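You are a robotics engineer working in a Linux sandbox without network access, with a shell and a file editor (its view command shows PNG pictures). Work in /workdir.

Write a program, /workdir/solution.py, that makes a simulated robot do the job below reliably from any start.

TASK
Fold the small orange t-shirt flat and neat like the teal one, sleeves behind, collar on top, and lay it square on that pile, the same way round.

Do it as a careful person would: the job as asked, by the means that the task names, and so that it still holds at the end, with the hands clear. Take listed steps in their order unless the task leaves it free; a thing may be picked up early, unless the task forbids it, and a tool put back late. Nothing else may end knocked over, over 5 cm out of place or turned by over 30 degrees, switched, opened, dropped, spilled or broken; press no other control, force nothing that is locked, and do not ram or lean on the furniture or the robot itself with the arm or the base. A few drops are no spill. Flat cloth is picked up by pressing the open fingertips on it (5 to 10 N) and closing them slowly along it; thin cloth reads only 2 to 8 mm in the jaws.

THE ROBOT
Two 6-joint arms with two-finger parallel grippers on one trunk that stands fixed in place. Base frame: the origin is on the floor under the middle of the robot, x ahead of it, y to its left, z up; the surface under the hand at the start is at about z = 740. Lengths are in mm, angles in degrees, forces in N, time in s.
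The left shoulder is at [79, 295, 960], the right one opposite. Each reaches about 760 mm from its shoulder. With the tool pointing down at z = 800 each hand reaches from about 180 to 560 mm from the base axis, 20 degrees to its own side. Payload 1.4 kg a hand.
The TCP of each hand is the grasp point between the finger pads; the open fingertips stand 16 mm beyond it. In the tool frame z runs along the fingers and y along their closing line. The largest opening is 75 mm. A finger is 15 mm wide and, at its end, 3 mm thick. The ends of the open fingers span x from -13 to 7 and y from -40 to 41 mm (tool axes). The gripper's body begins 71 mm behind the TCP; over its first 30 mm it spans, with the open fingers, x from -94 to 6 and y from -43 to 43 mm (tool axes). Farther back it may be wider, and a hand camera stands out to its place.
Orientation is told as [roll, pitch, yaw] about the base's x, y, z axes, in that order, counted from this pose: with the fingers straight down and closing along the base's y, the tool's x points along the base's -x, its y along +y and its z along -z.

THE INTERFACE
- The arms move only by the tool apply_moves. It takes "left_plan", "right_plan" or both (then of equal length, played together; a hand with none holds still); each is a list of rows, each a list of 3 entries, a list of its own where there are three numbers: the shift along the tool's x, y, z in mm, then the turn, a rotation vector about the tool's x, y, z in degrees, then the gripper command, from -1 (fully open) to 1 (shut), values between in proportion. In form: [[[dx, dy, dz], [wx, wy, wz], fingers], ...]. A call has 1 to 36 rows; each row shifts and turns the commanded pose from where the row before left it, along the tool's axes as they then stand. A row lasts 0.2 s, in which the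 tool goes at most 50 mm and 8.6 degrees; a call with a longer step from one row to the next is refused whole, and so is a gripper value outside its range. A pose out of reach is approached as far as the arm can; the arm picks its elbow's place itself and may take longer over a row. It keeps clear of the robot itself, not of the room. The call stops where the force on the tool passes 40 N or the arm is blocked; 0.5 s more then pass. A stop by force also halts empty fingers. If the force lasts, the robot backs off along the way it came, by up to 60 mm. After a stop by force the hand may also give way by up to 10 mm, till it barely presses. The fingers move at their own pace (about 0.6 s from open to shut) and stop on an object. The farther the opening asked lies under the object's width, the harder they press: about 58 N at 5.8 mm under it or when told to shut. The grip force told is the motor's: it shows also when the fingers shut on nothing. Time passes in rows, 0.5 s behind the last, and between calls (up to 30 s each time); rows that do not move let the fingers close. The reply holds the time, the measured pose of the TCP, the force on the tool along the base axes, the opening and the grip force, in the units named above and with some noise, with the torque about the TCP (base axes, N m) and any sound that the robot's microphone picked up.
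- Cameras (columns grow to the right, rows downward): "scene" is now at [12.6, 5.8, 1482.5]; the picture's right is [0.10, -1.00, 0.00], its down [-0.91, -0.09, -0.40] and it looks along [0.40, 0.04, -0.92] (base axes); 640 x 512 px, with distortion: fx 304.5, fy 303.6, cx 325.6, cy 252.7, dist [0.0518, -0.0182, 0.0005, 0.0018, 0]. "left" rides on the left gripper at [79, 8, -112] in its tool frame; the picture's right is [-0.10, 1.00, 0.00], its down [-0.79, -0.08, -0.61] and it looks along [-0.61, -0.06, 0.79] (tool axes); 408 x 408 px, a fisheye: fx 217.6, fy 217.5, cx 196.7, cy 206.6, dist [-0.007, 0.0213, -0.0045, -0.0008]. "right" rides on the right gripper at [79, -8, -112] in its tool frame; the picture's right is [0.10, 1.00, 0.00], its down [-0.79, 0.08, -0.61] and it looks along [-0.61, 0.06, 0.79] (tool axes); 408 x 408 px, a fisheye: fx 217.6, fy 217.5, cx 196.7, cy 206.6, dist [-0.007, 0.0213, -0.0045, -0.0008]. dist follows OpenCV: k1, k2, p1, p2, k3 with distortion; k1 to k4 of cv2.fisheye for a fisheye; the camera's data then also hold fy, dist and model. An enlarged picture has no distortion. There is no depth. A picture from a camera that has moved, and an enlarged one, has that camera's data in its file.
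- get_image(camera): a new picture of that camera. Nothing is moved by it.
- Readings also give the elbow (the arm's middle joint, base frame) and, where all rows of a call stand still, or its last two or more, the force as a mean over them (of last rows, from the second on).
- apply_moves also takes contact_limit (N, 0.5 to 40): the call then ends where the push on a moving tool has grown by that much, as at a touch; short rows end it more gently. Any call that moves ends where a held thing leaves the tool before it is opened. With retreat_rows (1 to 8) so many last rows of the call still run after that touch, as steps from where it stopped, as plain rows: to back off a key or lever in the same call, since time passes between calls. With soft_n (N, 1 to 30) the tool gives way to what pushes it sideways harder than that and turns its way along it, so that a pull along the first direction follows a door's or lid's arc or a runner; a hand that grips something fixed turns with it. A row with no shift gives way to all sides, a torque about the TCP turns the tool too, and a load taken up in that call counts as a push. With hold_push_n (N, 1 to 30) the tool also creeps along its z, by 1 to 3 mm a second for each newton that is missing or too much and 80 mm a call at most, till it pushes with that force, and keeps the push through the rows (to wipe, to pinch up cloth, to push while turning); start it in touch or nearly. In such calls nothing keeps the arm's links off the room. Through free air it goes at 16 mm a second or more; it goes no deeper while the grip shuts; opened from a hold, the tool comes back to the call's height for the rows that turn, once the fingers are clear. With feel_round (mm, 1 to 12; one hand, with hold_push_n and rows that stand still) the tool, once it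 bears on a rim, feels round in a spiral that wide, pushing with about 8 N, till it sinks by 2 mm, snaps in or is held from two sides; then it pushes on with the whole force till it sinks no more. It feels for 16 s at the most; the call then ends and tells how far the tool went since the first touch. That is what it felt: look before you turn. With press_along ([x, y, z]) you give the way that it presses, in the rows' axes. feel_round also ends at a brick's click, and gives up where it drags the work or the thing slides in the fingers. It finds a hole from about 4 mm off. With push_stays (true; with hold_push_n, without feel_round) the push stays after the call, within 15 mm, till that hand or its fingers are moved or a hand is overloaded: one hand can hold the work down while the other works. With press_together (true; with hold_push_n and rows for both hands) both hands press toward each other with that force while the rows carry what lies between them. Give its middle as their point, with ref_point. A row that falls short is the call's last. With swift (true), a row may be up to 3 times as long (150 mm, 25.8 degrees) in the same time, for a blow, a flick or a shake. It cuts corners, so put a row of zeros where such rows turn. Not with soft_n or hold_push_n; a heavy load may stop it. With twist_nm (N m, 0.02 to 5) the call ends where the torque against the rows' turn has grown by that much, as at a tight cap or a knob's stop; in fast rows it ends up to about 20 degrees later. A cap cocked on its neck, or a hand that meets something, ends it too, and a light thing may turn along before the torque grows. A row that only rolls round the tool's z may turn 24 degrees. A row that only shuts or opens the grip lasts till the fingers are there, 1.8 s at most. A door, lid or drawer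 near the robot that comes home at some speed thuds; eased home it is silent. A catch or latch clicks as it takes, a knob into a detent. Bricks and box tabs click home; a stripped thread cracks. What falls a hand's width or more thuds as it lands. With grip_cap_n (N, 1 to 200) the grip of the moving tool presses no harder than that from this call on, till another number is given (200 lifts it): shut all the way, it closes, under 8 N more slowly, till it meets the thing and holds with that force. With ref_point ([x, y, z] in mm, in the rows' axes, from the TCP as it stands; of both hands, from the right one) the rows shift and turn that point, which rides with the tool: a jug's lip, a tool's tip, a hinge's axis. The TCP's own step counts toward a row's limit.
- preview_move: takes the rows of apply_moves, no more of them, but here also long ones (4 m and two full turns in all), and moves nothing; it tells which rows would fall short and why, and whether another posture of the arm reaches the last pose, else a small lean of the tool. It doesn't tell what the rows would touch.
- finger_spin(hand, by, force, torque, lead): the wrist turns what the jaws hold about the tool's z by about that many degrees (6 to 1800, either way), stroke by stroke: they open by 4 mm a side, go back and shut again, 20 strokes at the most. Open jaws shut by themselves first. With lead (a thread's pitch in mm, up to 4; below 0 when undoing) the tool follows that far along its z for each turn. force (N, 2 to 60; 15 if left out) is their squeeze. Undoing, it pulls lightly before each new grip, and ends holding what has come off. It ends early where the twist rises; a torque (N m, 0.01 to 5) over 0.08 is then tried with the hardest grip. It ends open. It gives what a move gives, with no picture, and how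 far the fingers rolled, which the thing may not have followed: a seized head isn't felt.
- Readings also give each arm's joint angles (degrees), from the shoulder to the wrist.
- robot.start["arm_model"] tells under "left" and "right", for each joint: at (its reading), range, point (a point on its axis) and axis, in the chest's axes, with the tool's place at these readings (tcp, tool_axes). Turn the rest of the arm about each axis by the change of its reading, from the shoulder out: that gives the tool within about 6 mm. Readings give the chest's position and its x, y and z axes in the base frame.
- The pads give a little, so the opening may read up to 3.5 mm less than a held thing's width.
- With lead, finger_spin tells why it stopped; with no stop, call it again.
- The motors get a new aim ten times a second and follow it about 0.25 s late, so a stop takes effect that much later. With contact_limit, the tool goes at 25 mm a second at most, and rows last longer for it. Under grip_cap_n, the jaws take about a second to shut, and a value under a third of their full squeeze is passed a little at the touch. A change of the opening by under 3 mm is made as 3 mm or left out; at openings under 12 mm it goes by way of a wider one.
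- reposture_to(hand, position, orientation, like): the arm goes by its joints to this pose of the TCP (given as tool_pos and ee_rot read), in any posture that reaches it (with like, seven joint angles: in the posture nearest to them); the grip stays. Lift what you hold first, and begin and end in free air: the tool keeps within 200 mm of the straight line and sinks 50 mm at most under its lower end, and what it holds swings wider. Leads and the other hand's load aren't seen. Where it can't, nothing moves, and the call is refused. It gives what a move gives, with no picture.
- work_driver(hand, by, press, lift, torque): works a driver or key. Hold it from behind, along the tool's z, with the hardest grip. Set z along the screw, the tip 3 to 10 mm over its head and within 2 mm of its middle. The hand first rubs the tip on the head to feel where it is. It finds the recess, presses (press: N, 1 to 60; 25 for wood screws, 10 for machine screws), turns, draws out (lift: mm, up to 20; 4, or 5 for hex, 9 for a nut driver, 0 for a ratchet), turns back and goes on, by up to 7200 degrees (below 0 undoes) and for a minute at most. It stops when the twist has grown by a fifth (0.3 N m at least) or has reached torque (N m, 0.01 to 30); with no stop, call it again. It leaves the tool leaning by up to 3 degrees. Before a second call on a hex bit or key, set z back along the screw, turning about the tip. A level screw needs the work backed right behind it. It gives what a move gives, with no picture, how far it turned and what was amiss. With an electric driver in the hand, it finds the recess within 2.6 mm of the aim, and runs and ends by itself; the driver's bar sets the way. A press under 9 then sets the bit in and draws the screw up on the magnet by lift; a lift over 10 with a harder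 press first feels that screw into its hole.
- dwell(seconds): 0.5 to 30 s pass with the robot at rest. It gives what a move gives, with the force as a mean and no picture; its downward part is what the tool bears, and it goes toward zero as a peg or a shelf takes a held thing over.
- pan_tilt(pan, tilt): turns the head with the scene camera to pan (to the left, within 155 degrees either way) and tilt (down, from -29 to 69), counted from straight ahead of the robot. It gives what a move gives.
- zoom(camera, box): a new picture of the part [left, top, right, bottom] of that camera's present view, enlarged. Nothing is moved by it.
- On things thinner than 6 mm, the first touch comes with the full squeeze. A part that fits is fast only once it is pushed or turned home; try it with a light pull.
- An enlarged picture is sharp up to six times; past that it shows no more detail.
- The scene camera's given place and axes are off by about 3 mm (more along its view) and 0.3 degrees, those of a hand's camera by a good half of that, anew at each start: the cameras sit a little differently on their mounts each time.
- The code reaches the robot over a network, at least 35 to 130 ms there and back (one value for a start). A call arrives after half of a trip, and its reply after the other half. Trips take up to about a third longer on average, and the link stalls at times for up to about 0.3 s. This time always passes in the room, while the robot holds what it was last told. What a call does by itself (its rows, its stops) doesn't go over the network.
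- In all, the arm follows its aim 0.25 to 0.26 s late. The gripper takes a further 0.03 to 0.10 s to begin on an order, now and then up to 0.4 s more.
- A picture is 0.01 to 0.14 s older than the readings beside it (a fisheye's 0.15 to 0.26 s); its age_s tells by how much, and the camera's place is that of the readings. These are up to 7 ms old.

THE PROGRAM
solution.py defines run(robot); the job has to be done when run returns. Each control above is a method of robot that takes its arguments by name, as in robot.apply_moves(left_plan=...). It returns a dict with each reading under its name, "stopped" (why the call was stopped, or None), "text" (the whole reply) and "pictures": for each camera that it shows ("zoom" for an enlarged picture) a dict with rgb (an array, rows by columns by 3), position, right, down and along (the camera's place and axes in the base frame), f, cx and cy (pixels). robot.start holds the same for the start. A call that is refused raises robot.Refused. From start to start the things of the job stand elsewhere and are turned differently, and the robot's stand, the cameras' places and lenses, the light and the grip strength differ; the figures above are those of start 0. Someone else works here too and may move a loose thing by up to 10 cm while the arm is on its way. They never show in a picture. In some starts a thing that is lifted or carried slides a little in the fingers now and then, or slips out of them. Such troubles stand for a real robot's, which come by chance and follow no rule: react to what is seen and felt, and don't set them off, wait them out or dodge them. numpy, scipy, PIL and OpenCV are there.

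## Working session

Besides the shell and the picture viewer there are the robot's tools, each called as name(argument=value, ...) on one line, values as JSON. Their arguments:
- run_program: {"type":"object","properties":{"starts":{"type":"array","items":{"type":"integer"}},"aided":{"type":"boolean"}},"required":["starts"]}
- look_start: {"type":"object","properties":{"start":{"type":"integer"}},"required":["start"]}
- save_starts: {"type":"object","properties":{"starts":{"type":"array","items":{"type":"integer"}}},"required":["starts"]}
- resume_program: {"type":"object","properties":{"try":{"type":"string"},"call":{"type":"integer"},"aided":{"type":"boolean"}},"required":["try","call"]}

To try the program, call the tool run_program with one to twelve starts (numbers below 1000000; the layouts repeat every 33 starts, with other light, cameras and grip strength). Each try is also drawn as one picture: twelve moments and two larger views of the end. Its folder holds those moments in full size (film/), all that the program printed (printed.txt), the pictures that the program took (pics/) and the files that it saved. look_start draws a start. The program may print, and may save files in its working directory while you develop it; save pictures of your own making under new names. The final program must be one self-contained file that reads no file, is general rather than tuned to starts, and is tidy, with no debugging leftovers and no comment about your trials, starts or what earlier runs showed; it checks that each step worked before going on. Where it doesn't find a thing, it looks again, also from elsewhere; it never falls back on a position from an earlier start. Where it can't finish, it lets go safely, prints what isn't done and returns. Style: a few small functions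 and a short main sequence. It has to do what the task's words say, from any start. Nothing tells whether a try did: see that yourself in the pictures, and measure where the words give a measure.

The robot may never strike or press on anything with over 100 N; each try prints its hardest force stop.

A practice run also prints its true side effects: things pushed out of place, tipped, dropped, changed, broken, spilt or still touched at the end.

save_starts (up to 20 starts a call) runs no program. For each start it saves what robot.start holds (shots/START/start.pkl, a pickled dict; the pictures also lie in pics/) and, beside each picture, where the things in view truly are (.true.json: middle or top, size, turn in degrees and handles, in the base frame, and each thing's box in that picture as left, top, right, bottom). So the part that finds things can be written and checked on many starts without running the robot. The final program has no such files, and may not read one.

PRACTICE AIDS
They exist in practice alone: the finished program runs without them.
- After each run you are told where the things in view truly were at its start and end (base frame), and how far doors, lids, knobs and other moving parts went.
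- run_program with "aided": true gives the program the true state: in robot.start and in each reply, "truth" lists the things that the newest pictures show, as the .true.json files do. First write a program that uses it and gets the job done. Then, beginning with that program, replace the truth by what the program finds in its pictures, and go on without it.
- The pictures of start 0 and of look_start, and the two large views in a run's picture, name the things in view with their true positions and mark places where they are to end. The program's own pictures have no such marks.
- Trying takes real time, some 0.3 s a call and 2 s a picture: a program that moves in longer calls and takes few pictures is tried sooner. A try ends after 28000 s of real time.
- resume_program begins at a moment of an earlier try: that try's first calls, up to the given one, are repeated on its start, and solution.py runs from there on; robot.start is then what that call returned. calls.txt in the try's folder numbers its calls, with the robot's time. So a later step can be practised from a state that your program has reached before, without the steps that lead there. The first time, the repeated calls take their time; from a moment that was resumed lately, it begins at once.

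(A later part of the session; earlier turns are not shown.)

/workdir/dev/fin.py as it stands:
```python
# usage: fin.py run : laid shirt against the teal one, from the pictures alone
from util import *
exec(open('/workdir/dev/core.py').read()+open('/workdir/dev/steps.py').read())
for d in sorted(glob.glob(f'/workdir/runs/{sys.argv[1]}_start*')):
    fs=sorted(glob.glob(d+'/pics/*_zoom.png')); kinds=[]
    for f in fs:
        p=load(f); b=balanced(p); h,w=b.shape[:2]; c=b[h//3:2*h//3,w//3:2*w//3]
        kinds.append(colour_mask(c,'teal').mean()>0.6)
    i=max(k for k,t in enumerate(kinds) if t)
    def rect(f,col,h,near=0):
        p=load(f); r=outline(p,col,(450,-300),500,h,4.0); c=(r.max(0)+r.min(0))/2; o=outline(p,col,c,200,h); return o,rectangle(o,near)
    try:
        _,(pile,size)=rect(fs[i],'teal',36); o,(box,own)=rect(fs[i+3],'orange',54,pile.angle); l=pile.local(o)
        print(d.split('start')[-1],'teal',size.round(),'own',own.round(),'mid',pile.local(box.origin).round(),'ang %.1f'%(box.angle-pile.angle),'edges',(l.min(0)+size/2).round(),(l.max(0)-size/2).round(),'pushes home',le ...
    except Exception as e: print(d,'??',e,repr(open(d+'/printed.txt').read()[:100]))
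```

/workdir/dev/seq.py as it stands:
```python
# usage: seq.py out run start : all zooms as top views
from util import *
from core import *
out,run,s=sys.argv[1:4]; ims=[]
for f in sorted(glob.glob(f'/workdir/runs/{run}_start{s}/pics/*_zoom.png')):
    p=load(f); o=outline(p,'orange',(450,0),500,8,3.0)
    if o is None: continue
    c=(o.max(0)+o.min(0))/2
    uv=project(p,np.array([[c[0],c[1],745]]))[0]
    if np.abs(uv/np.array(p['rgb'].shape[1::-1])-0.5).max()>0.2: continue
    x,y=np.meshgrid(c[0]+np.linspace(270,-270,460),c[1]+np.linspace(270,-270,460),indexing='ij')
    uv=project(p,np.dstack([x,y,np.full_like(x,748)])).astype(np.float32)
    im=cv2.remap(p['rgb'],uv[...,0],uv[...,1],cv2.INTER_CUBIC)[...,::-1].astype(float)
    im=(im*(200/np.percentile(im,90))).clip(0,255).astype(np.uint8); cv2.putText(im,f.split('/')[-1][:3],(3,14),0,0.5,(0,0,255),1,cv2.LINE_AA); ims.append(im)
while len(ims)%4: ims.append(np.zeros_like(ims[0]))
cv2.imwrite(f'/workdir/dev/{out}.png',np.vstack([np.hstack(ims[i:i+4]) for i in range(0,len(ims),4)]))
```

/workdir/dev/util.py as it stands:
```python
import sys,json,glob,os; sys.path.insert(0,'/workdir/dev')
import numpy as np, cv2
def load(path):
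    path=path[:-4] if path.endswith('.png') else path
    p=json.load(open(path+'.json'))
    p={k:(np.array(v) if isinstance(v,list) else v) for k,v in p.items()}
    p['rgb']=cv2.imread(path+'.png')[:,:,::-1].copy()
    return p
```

run_program(starts=[1025,1034,1036,1037,1038,1039,1040,1042,1050,1058,1059,1067])

```text
start 1025: the program ran to its end; ended at 282 s after 221 calls; force stops 0; side effects: none; picture: runs/084_start1025/film.png
truly, at the start (base frame, mm): small orange t-shirt middle [428.0, 81.0, 742.0], its own corners (two of the hem, then the upper outer ends) [[642.0, 269.0, 742.0], [675.0, -62.0, 742.0], [338.0, -181.0, 743.0], [289.0, 321.0, 743.0]], the middle of its top edge [226.0, 62.0, 742.0], 100% lying open; folded teal t-shirt middle [430.0, -476.0, 771.0], turned 121.0 degrees; folded yellow t-shirt middle [418.0, -471.0, 750.0], turned 119.0 degrees
truly, at the end (base frame, mm): small orange t-shirt middle [411.0, -471.0, 795.0], its own corners (two of the hem, then the upper outer ends) [[317.0, -503.0, 790.0], [298.0, -464.0, 792.0], [408.0, -522.0, 808.0], [448.0, -473.0, 790.0]], the middle of its top edge [308.0, -496.0, 790.0], 25% lying open; folded yellow t-shirt middle [396.0, -482.0, 750.0], turned 107.0 degrees; folded teal t-shirt middle [417.0, -474.0, 771.0], turned 108.0 degrees

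start 1034: the program ran to its end; ended at 269 s after 209 calls; force stops 0; side effects: none; picture: runs/084_start1034/film.png
truly, at the start (base frame, mm): small orange t-shirt middle [427.0, -14.0, 742.0], its own corners (two of the hem, then the upper outer ends) [[623.0, 193.0, 742.0], [686.0, -134.0, 742.0], [362.0, -284.0, 743.0], [267.0, 212.0, 743.0]], the middle of its top edge [228.0, -53.0, 742.0], 100% lying open; folded teal t-shirt middle [333.0, -455.0, 771.0], turned 109.0 degrees; folded yellow t-shirt middle [320.0, -454.0, 750.0], turned 107.0 degrees
truly, at the end (base frame, mm): small orange t-shirt middle [342.0, -432.0, 796.0], its own corners (two of the hem, then the upper outer ends) [[261.0, -468.0, 806.0], [237.0, -422.0, 792.0], [337.0, -463.0, 806.0], [370.0, -430.0, 786.0]], the middle of its top edge [238.0, -456.0, 796.0], 26% lying open; folded teal t-shirt middle [338.0, -443.0, 771.0], turned 101.0 degrees; folded yellow t-shirt middle [321.0, -449.0, 750.0], turned 98.0 degrees

start 1036: the program ran to its end; ended at 286 s after 229 calls; force stops 0; side effects: none; picture: runs/084_start1036/film.png
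truly, at the start (base frame, mm): small orange t-shirt middle [447.0, 23.0, 742.0], its own corners (two of the hem, then the upper outer ends) [[723.0, 98.0, 742.0], [606.0, -214.0, 742.0], [251.0, -173.0, 743.0], [428.0, 300.0, 743.0]], the middle of its top edge [257.0, 94.0, 742.0], 100% lying open; folded teal t-shirt middle [311.0, -457.0, 771.0], turned 95.0 degrees; folded yellow t-shirt middle [297.0, -453.0, 750.0], turned 92.0 degrees
truly, at the end (base frame, mm): small orange t-shirt middle [331.0, -465.0, 795.0], its own corners (two of the hem, then the upper outer ends) [[236.0, -500.0, 794.0], [227.0, -461.0, 793.0], [313.0, -494.0, 808.0], [373.0, -474.0, 787.0]], the middle of its top edge [224.0, -464.0, 795.0], 27% lying open; folded teal t-shirt middle [326.0, -462.0, 771.0], turned 95.0 degrees; folded yellow t-shirt middle [309.0, -460.0, 750.0], turned 90.0 degrees

start 1037: the program ran to its end; ended at 258 s after 200 calls; force stops 0; side effects: none; picture: runs/084_start1037/film.png
truly, at the start (base frame, mm): small orange t-shirt middle [447.0, -19.0, 742.0], its own corners (two of the hem, then the upper outer ends) [[712.0, 86.0, 742.0], [631.0, -237.0, 742.0], [274.0, -235.0, 743.0], [398.0, 254.0, 743.0]], the middle of its top edge [250.0, 31.0, 742.0], 100% lying open; folded teal t-shirt middle [444.0, -491.0, 771.0], turned 67.0 degrees; folded yellow t-shirt middle [439.0, -484.0, 750.0], turned 65.0 degrees
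truly, at the end (base frame, mm): small orange t-shirt middle [468.0, -497.0, 795.0], its own corners (two of the hem, then the upper outer ends) [[366.0, -484.0, 791.0], [375.0, -445.0, 794.0], [433.0, -545.0, 795.0], [497.0, -496.0, 788.0]], the middle of its top edge [364.0, -461.0, 790.0], 25% lying open; folded teal t-shirt middle [466.0, -498.0, 771.0], turned 76.0 degrees; folded yellow t-shirt middle [453.0, -489.0, 750.0], turned 75.0 degrees

start 1038: the program ran to its end; ended at 262 s after 203 calls; force stops 0; side effects: none; picture: runs/084_start1038/film.png
truly, at the start (base frame, mm): small orange t-shirt middle [520.0, 131.0, 742.0], its own corners (two of the hem, then the upper outer ends) [[713.0, 341.0, 742.0], [781.0, 15.0, 742.0], [459.0, -140.0, 743.0], [356.0, 355.0, 743.0]], the middle of its top edge [321.0, 90.0, 742.0], 100% lying open; folded teal t-shirt middle [552.0, -340.0, 771.0], turned 101.0 degrees; folded yellow t-shirt middle [539.0, -341.0, 750.0], turned 99.0 degrees
truly, at the end (base frame, mm): small orange t-shirt middle [552.0, -333.0, 796.0], its own corners (two of the hem, then the upper outer ends) [[456.0, -364.0, 797.0], [451.0, -338.0, 795.0], [562.0, -293.0, 799.0], [567.0, -324.0, 794.0]], the middle of its top edge [441.0, -342.0, 793.0], 26% lying open

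start 1039: the program ran to its end; ended at 226 s after 184 calls; force stops 0; side effects: none; picture: runs/084_start1039/film.png
truly, at the start (base frame, mm): small orange t-shirt middle [443.0, 90.0, 742.0], its own corners (two of the hem, then the upper outer ends) [[679.0, 249.0, 742.0], [669.0, -83.0, 742.0], [321.0, -159.0, 743.0], [336.0, 346.0, 743.0]], the middle of its top edge [240.0, 96.0, 742.0], 100% lying open; folded teal t-shirt middle [436.0, -288.0, 771.0], turned 101.0 degrees; folded yellow t-shirt middle [422.0, -289.0, 750.0], turned 98.0 degrees
truly, at the end (base frame, mm): small orange t-shirt middle [437.0, -282.0, 794.0], its own corners (two of the hem, then the upper outer ends) [[344.0, -306.0, 795.0], [328.0, -280.0, 792.0], [405.0, -305.0, 801.0], [458.0, -270.0, 787.0]], the middle of its top edge [330.0, -297.0, 792.0], 27% lying open
Not done: the shirt is on the pile, but its size or an edge is 32 mm off

start 1040: the program ran to its end; ended at 259 s after 200 calls; force stops 0; side effects: none; picture: runs/084_start1040/film.png
truly, at the start (base frame, mm): small orange t-shirt middle [404.0, -49.0, 742.0], its own corners (two of the hem, then the upper outer ends) [[613.0, 145.0, 742.0], [654.0, -186.0, 742.0], [321.0, -313.0, 743.0], [259.0, 187.0, 743.0]], the middle of its top edge [203.0, -74.0, 742.0], 100% lying open; folded teal t-shirt middle [371.0, -511.0, 771.0], turned 79.0 degrees; folded yellow t-shirt middle [363.0, -497.0, 750.0], turned 76.0 degrees
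truly, at the end (base frame, mm): small orange t-shirt middle [382.0, -503.0, 795.0], its own corners (two of the hem, then the upper outer ends) [[276.0, -513.0, 792.0], [282.0, -480.0, 794.0], [344.0, -557.0, 802.0], [404.0, -482.0, 790.0]], the middle of its top edge [271.0, -487.0, 793.0], 25% lying open; folded teal t-shirt middle [383.0, -509.0, 771.0], turned 83.0 degrees; folded yellow t-shirt middle [368.0, -499.0, 750.0], turned 82.0 degrees

start 1042: the program ran to its end; ended at 264 s after 201 calls; force stops 0; side effects: none; picture: runs/084_start1042/film.png
truly, at the start (base frame, mm): small orange t-shirt middle [440.0, 53.0, 742.0], its own corners (two of the hem, then the upper outer ends) [[666.0, 227.0, 742.0], [677.0, -106.0, 742.0], [333.0, -203.0, 743.0], [317.0, 301.0, 743.0]], the middle of its top edge [237.0, 46.0, 742.0], 100% lying open; folded teal t-shirt middle [355.0, -374.0, 771.0], turned 115.0 degrees; folded yellow t-shirt middle [343.0, -369.0, 750.0], turned 113.0 degrees
truly, at the end (base frame, mm): small orange t-shirt middle [389.0, -365.0, 796.0], its own corners (two of the hem, then the upper outer ends) [[305.0, -405.0, 796.0], [299.0, -372.0, 796.0], [381.0, -429.0, 799.0], [403.0, -367.0, 789.0]], the middle of its top edge [282.0, -391.0, 783.0], 25% lying open; folded teal t-shirt middle [382.0, -365.0, 771.0], turned 110.0 degrees; folded yellow t-shirt middle [368.0, -369.0, 750.0], turned 108.0 degrees

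start 1050: the program ran to its end; ended at 316 s after 230 calls; force stops 0; side effects: none; picture: runs/084_start1050/film.png
truly, at the start (base frame, mm): small orange t-shirt middle [412.0, 9.0, 742.0], its own corners (two of the hem, then the upper outer ends) [[601.0, 223.0, 742.0], [674.0, -102.0, 742.0], [356.0, -262.0, 743.0], [245.0, 230.0, 743.0]], the middle of its top edge [214.0, -35.0, 742.0], 100% lying open; folded teal t-shirt middle [335.0, -469.0, 771.0], turned 112.0 degrees; folded yellow t-shirt middle [323.0, -466.0, 750.0], turned 110.0 degrees
truly, at the end (base frame, mm): small orange t-shirt middle [356.0, -469.0, 796.0], its own corners (two of the hem, then the upper outer ends) [[257.0, -506.0, 796.0], [247.0, -473.0, 797.0], [337.0, -532.0, 805.0], [381.0, -462.0, 786.0]], the middle of its top edge [250.0, -484.0, 799.0], 25% lying open; folded teal t-shirt middle [350.0, -470.0, 771.0], turned 101.0 degrees; folded yellow t-shirt middle [337.0, -476.0, 750.0], turned 99.0 degrees

start 1058: the program ran to its end; ended at 343 s after 285 calls; force stops 0; side effects: none; picture: runs/084_start1058/film.png
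truly, at the start (base frame, mm): small orange t-shirt middle [428.0, 81.0, 742.0], its own corners (two of the hem, then the upper outer ends) [[642.0, 269.0, 742.0], [675.0, -62.0, 742.0], [338.0, -181.0, 743.0], [289.0, 321.0, 743.0]], the middle of its top edge [226.0, 62.0, 742.0], 100% lying open
truly, at the end (base frame, mm): small orange t-shirt middle [415.0, -473.0, 795.0], its own corners (two of the hem, then the upper outer ends) [[354.0, -536.0, 792.0], [327.0, -497.0, 790.0], [378.0, -393.0, 783.0], [391.0, -503.0, 799.0]], the middle of its top edge [300.0, -467.0, 786.0], 27% lying open; folded teal t-shirt middle [416.0, -481.0, 771.0], turned 106.0 degrees; folded yellow t-shirt middle [401.0, -485.0, 750.0], turned 106.0 degrees

start 1059: the program ran to its end; ended at 251 s after 194 calls; force stops 0; side effects: none; picture: runs/084_start1059/film.png
truly, at the start (base frame, mm): small orange t-shirt middle [489.0, 5.0, 742.0], its own corners (two of the hem, then the upper outer ends) [[718.0, 174.0, 742.0], [723.0, -159.0, 742.0], [377.0, -249.0, 743.0], [371.0, 255.0, 743.0]], the middle of its top edge [286.0, 2.0, 742.0], 100% lying open; folded teal t-shirt middle [383.0, -424.0, 771.0], turned 115.0 degrees; folded yellow t-shirt middle [370.0, -419.0, 750.0], turned 113.0 degrees
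truly, at the end (base frame, mm): small orange t-shirt middle [398.0, -409.0, 795.0], its own corners (two of the hem, then the upper outer ends) [[316.0, -472.0, 792.0], [298.0, -430.0, 791.0], [405.0, -474.0, 797.0], [423.0, -407.0, 786.0]], the middle of its top edge [302.0, -466.0, 788.0], 27% lying open; folded yellow t-shirt middle [384.0, -412.0, 750.0], turned 116.0 degrees; folded teal t-shirt middle [403.0, -408.0, 771.0], turned 118.0 degrees

start 1067: the program ran to its end; ended at 302 s after 227 calls; force stops 0; side effects: none; picture: runs/084_start1067/film.png
truly, at the start (base frame, mm): small orange t-shirt middle [427.0, -14.0, 742.0], its own corners (two of the hem, then the upper outer ends) [[623.0, 193.0, 742.0], [686.0, -134.0, 742.0], [362.0, -284.0, 743.0], [267.0, 212.0, 743.0]], the middle of its top edge [228.0, -53.0, 742.0], 100% lying open; folded teal t-shirt middle [333.0, -455.0, 771.0], turned 109.0 degrees; folded yellow t-shirt middle [320.0, -454.0, 750.0], turned 107.0 degrees
truly, at the end (base frame, mm): small orange t-shirt middle [343.0, -450.0, 795.0], its own corners (two of the hem, then the upper outer ends) [[257.0, -459.0, 791.0], [247.0, -430.0, 795.0], [325.0, -529.0, 798.0], [345.0, -423.0, 786.0]], the middle of its top edge [231.0, -475.0, 783.0], 27% lying open; folded teal t-shirt middle [336.0, -450.0, 771.0], turned 100.0 degrees; folded yellow t-shirt middle [318.0, -459.0, 750.0], turned 100.0 degrees
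```

```bash
cd /workdir/dev && python3 fin.py 084; python3 pushes2.py 084; python3 end.py o1 084 1025,1034,1036,1037,1038,1039,1040,1042,1050,1058,1059,1067 400
```

```text
1025 teal [219. 185.] own [226. 187.] mid [6. 6.] ang -2.4 edges [0. 8.] [11. 13.] pushes home 2 ''
1034 teal [219. 181.] own [227. 198.] mid [3. 9.] ang -0.8 edges [-1.  1.] [ 8. 19.] pushes home 1 ''
1036 teal [219. 183.] own [223. 201.] mid [4. 2.] ang 0.4 edges [ 2. -8.] [6. 9.] pushes home 3 ''
1037 teal [220. 187.] own [229. 189.] mid [4. 5.] ang 0.6 edges [-1.  6.] [8. 7.] pushes home 1 ''
1038 teal [220. 185.] own [228. 192.] mid [7. 6.] ang -2.8 edges [1. 4.] [10. 11.] pushes home 1 ''
1039 teal [218. 186.] own [224. 217.] mid [-3.  5.] ang 1.6 edges [-5. -6.] [ 1. 24.] pushes home 0 'Not done: the shirt is on the pile, but its size or an edge is 32 mm off\n'
1040 teal [220. 185.] own [228. 190.] mid [-1.  2.] ang 1.4 edges [-6.  2.] [3. 6.] pushes home 1 ''
1042 teal [221. 185.] own [235. 182.] mid [4. 2.] ang 1.3 edges [-2.  3.] [11. -1.] pushes home 1 ''
1050 teal [220. 183.] own [219. 179.] mid [6. 2.] ang -1.4 edges [7. 5.] [6. 1.] pushes home 3 ''
1058 teal [218. 184.] own [237. 200.] mid [-5.  7.] ang -0.2 edges [-15.   1.] [ 5. 16.] pushes home 1 ''
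1059 teal [218. 185.] own [226. 199.] mid [-2.  3.] ang 3.2 edges [-8. -3.] [4. 7.] pushes home 1 ''
1067 teal [220. 183.] own [235. 197.] mid [3. 5.] ang -1.8 edges [-5. -0.] [11. 15.] pushes home 1 ''
1025 [423 -471 31 sp-109] (390 -310 4) [387 -318 -3 sp4] ok | ymin -76 | under False off 12
1034 [337 -451 18 sp-100] (390 -250 -16) NEW(390 -260 -12) [386 -267 -21 sp8] ok | ymin -96 | under False off 19
1036 [306 -455 4 sp-77] (390 -250 -16) NEW(390 -260 -16) [397 -253 -9 sp32] ok | ymin -81 | under False off 9
1037 [437 -491 -23 sp-207] (450 -280 16) [476 -281 11 sp2] ok | ymin -95 | under False off 8
1038 [547 -342 11 sp-93] (510 -250 20) NEW(520 -230 20) [527 -206 7 sp4] (520 -250 20) NEWok | ymin -79 | under False off 11
1039 [428 -288 11 sp29] ok | ymin -83 | under False off 24
1040 [367 -515 -12 sp-170] (390 -300 0) [395 -301 -3 sp12] ok | ymin -111 | under False off 7
1042 [354 -374 25 sp-81] (380 -230 -8) [376 -247 -7 sp11] ok | ymin -81 | under False off 10
1050 [334 -470 22 sp-115] (390 -250 -16) NEW(390 -260 -16) [387 -259 -14 sp22] ok | ymin -85 | under False off 7
1058 [424 -467 31 sp-108] (390 -310 4) [389 -315 -2 sp7] ok | ymin -74 | under False off 16
1059 [381 -418 25 sp-89] (390 -300 0) [361 -300 5 sp-4] (380 -240 -4) | ymin -97 | under False off 8
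1067 [333 -451 19 sp-104] (390 -250 -16) NEW(380 -270 -12) [352 -262 -22 sp-13] (380 -240 -16) NEW(380 -280 -16) [372 -240 -22 sp-24] ok NEW(380 -280 -12) [359 -275 -15 sp-6] ok | ymin -114 | under False off 15
```

View /workdir/dev/o1.png

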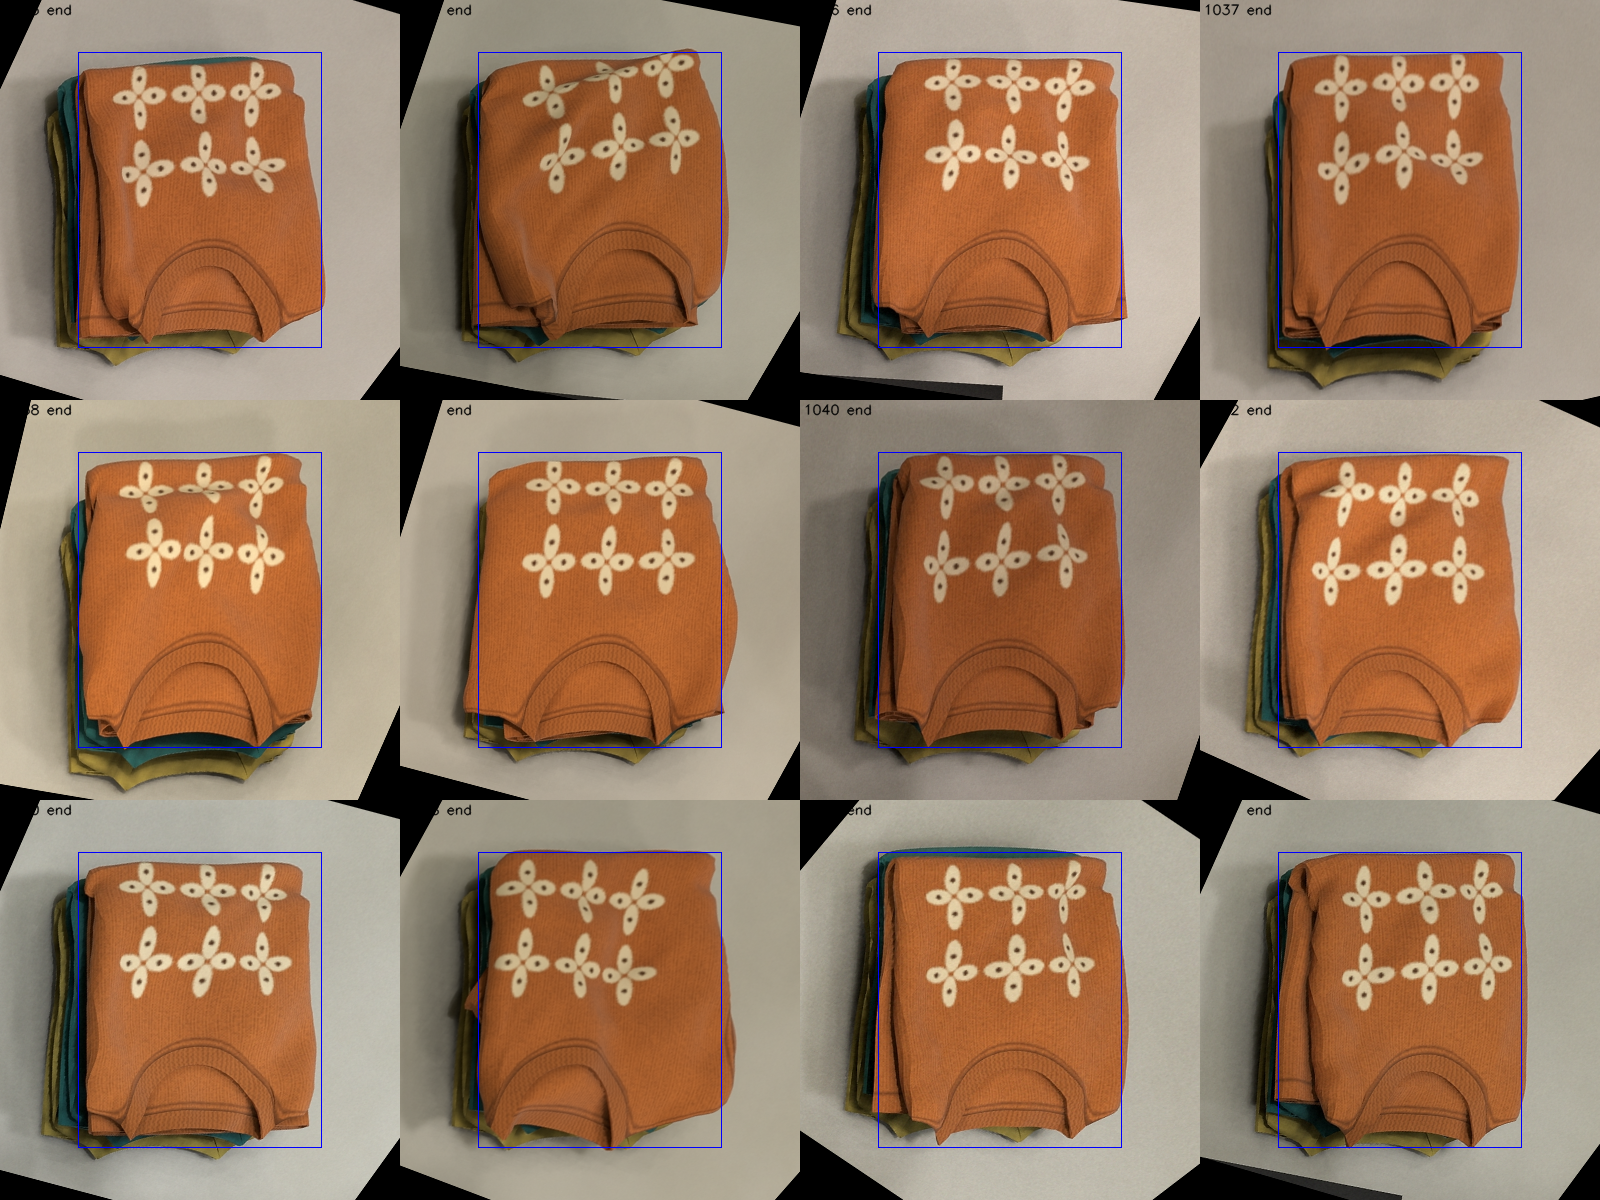

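```bash
cd /workdir/dev && python3 seq.py o1 084 1039; python3 seq.py o2 084 1058; python3 seq.py o3 084 1034
```

```text
(no output)
```

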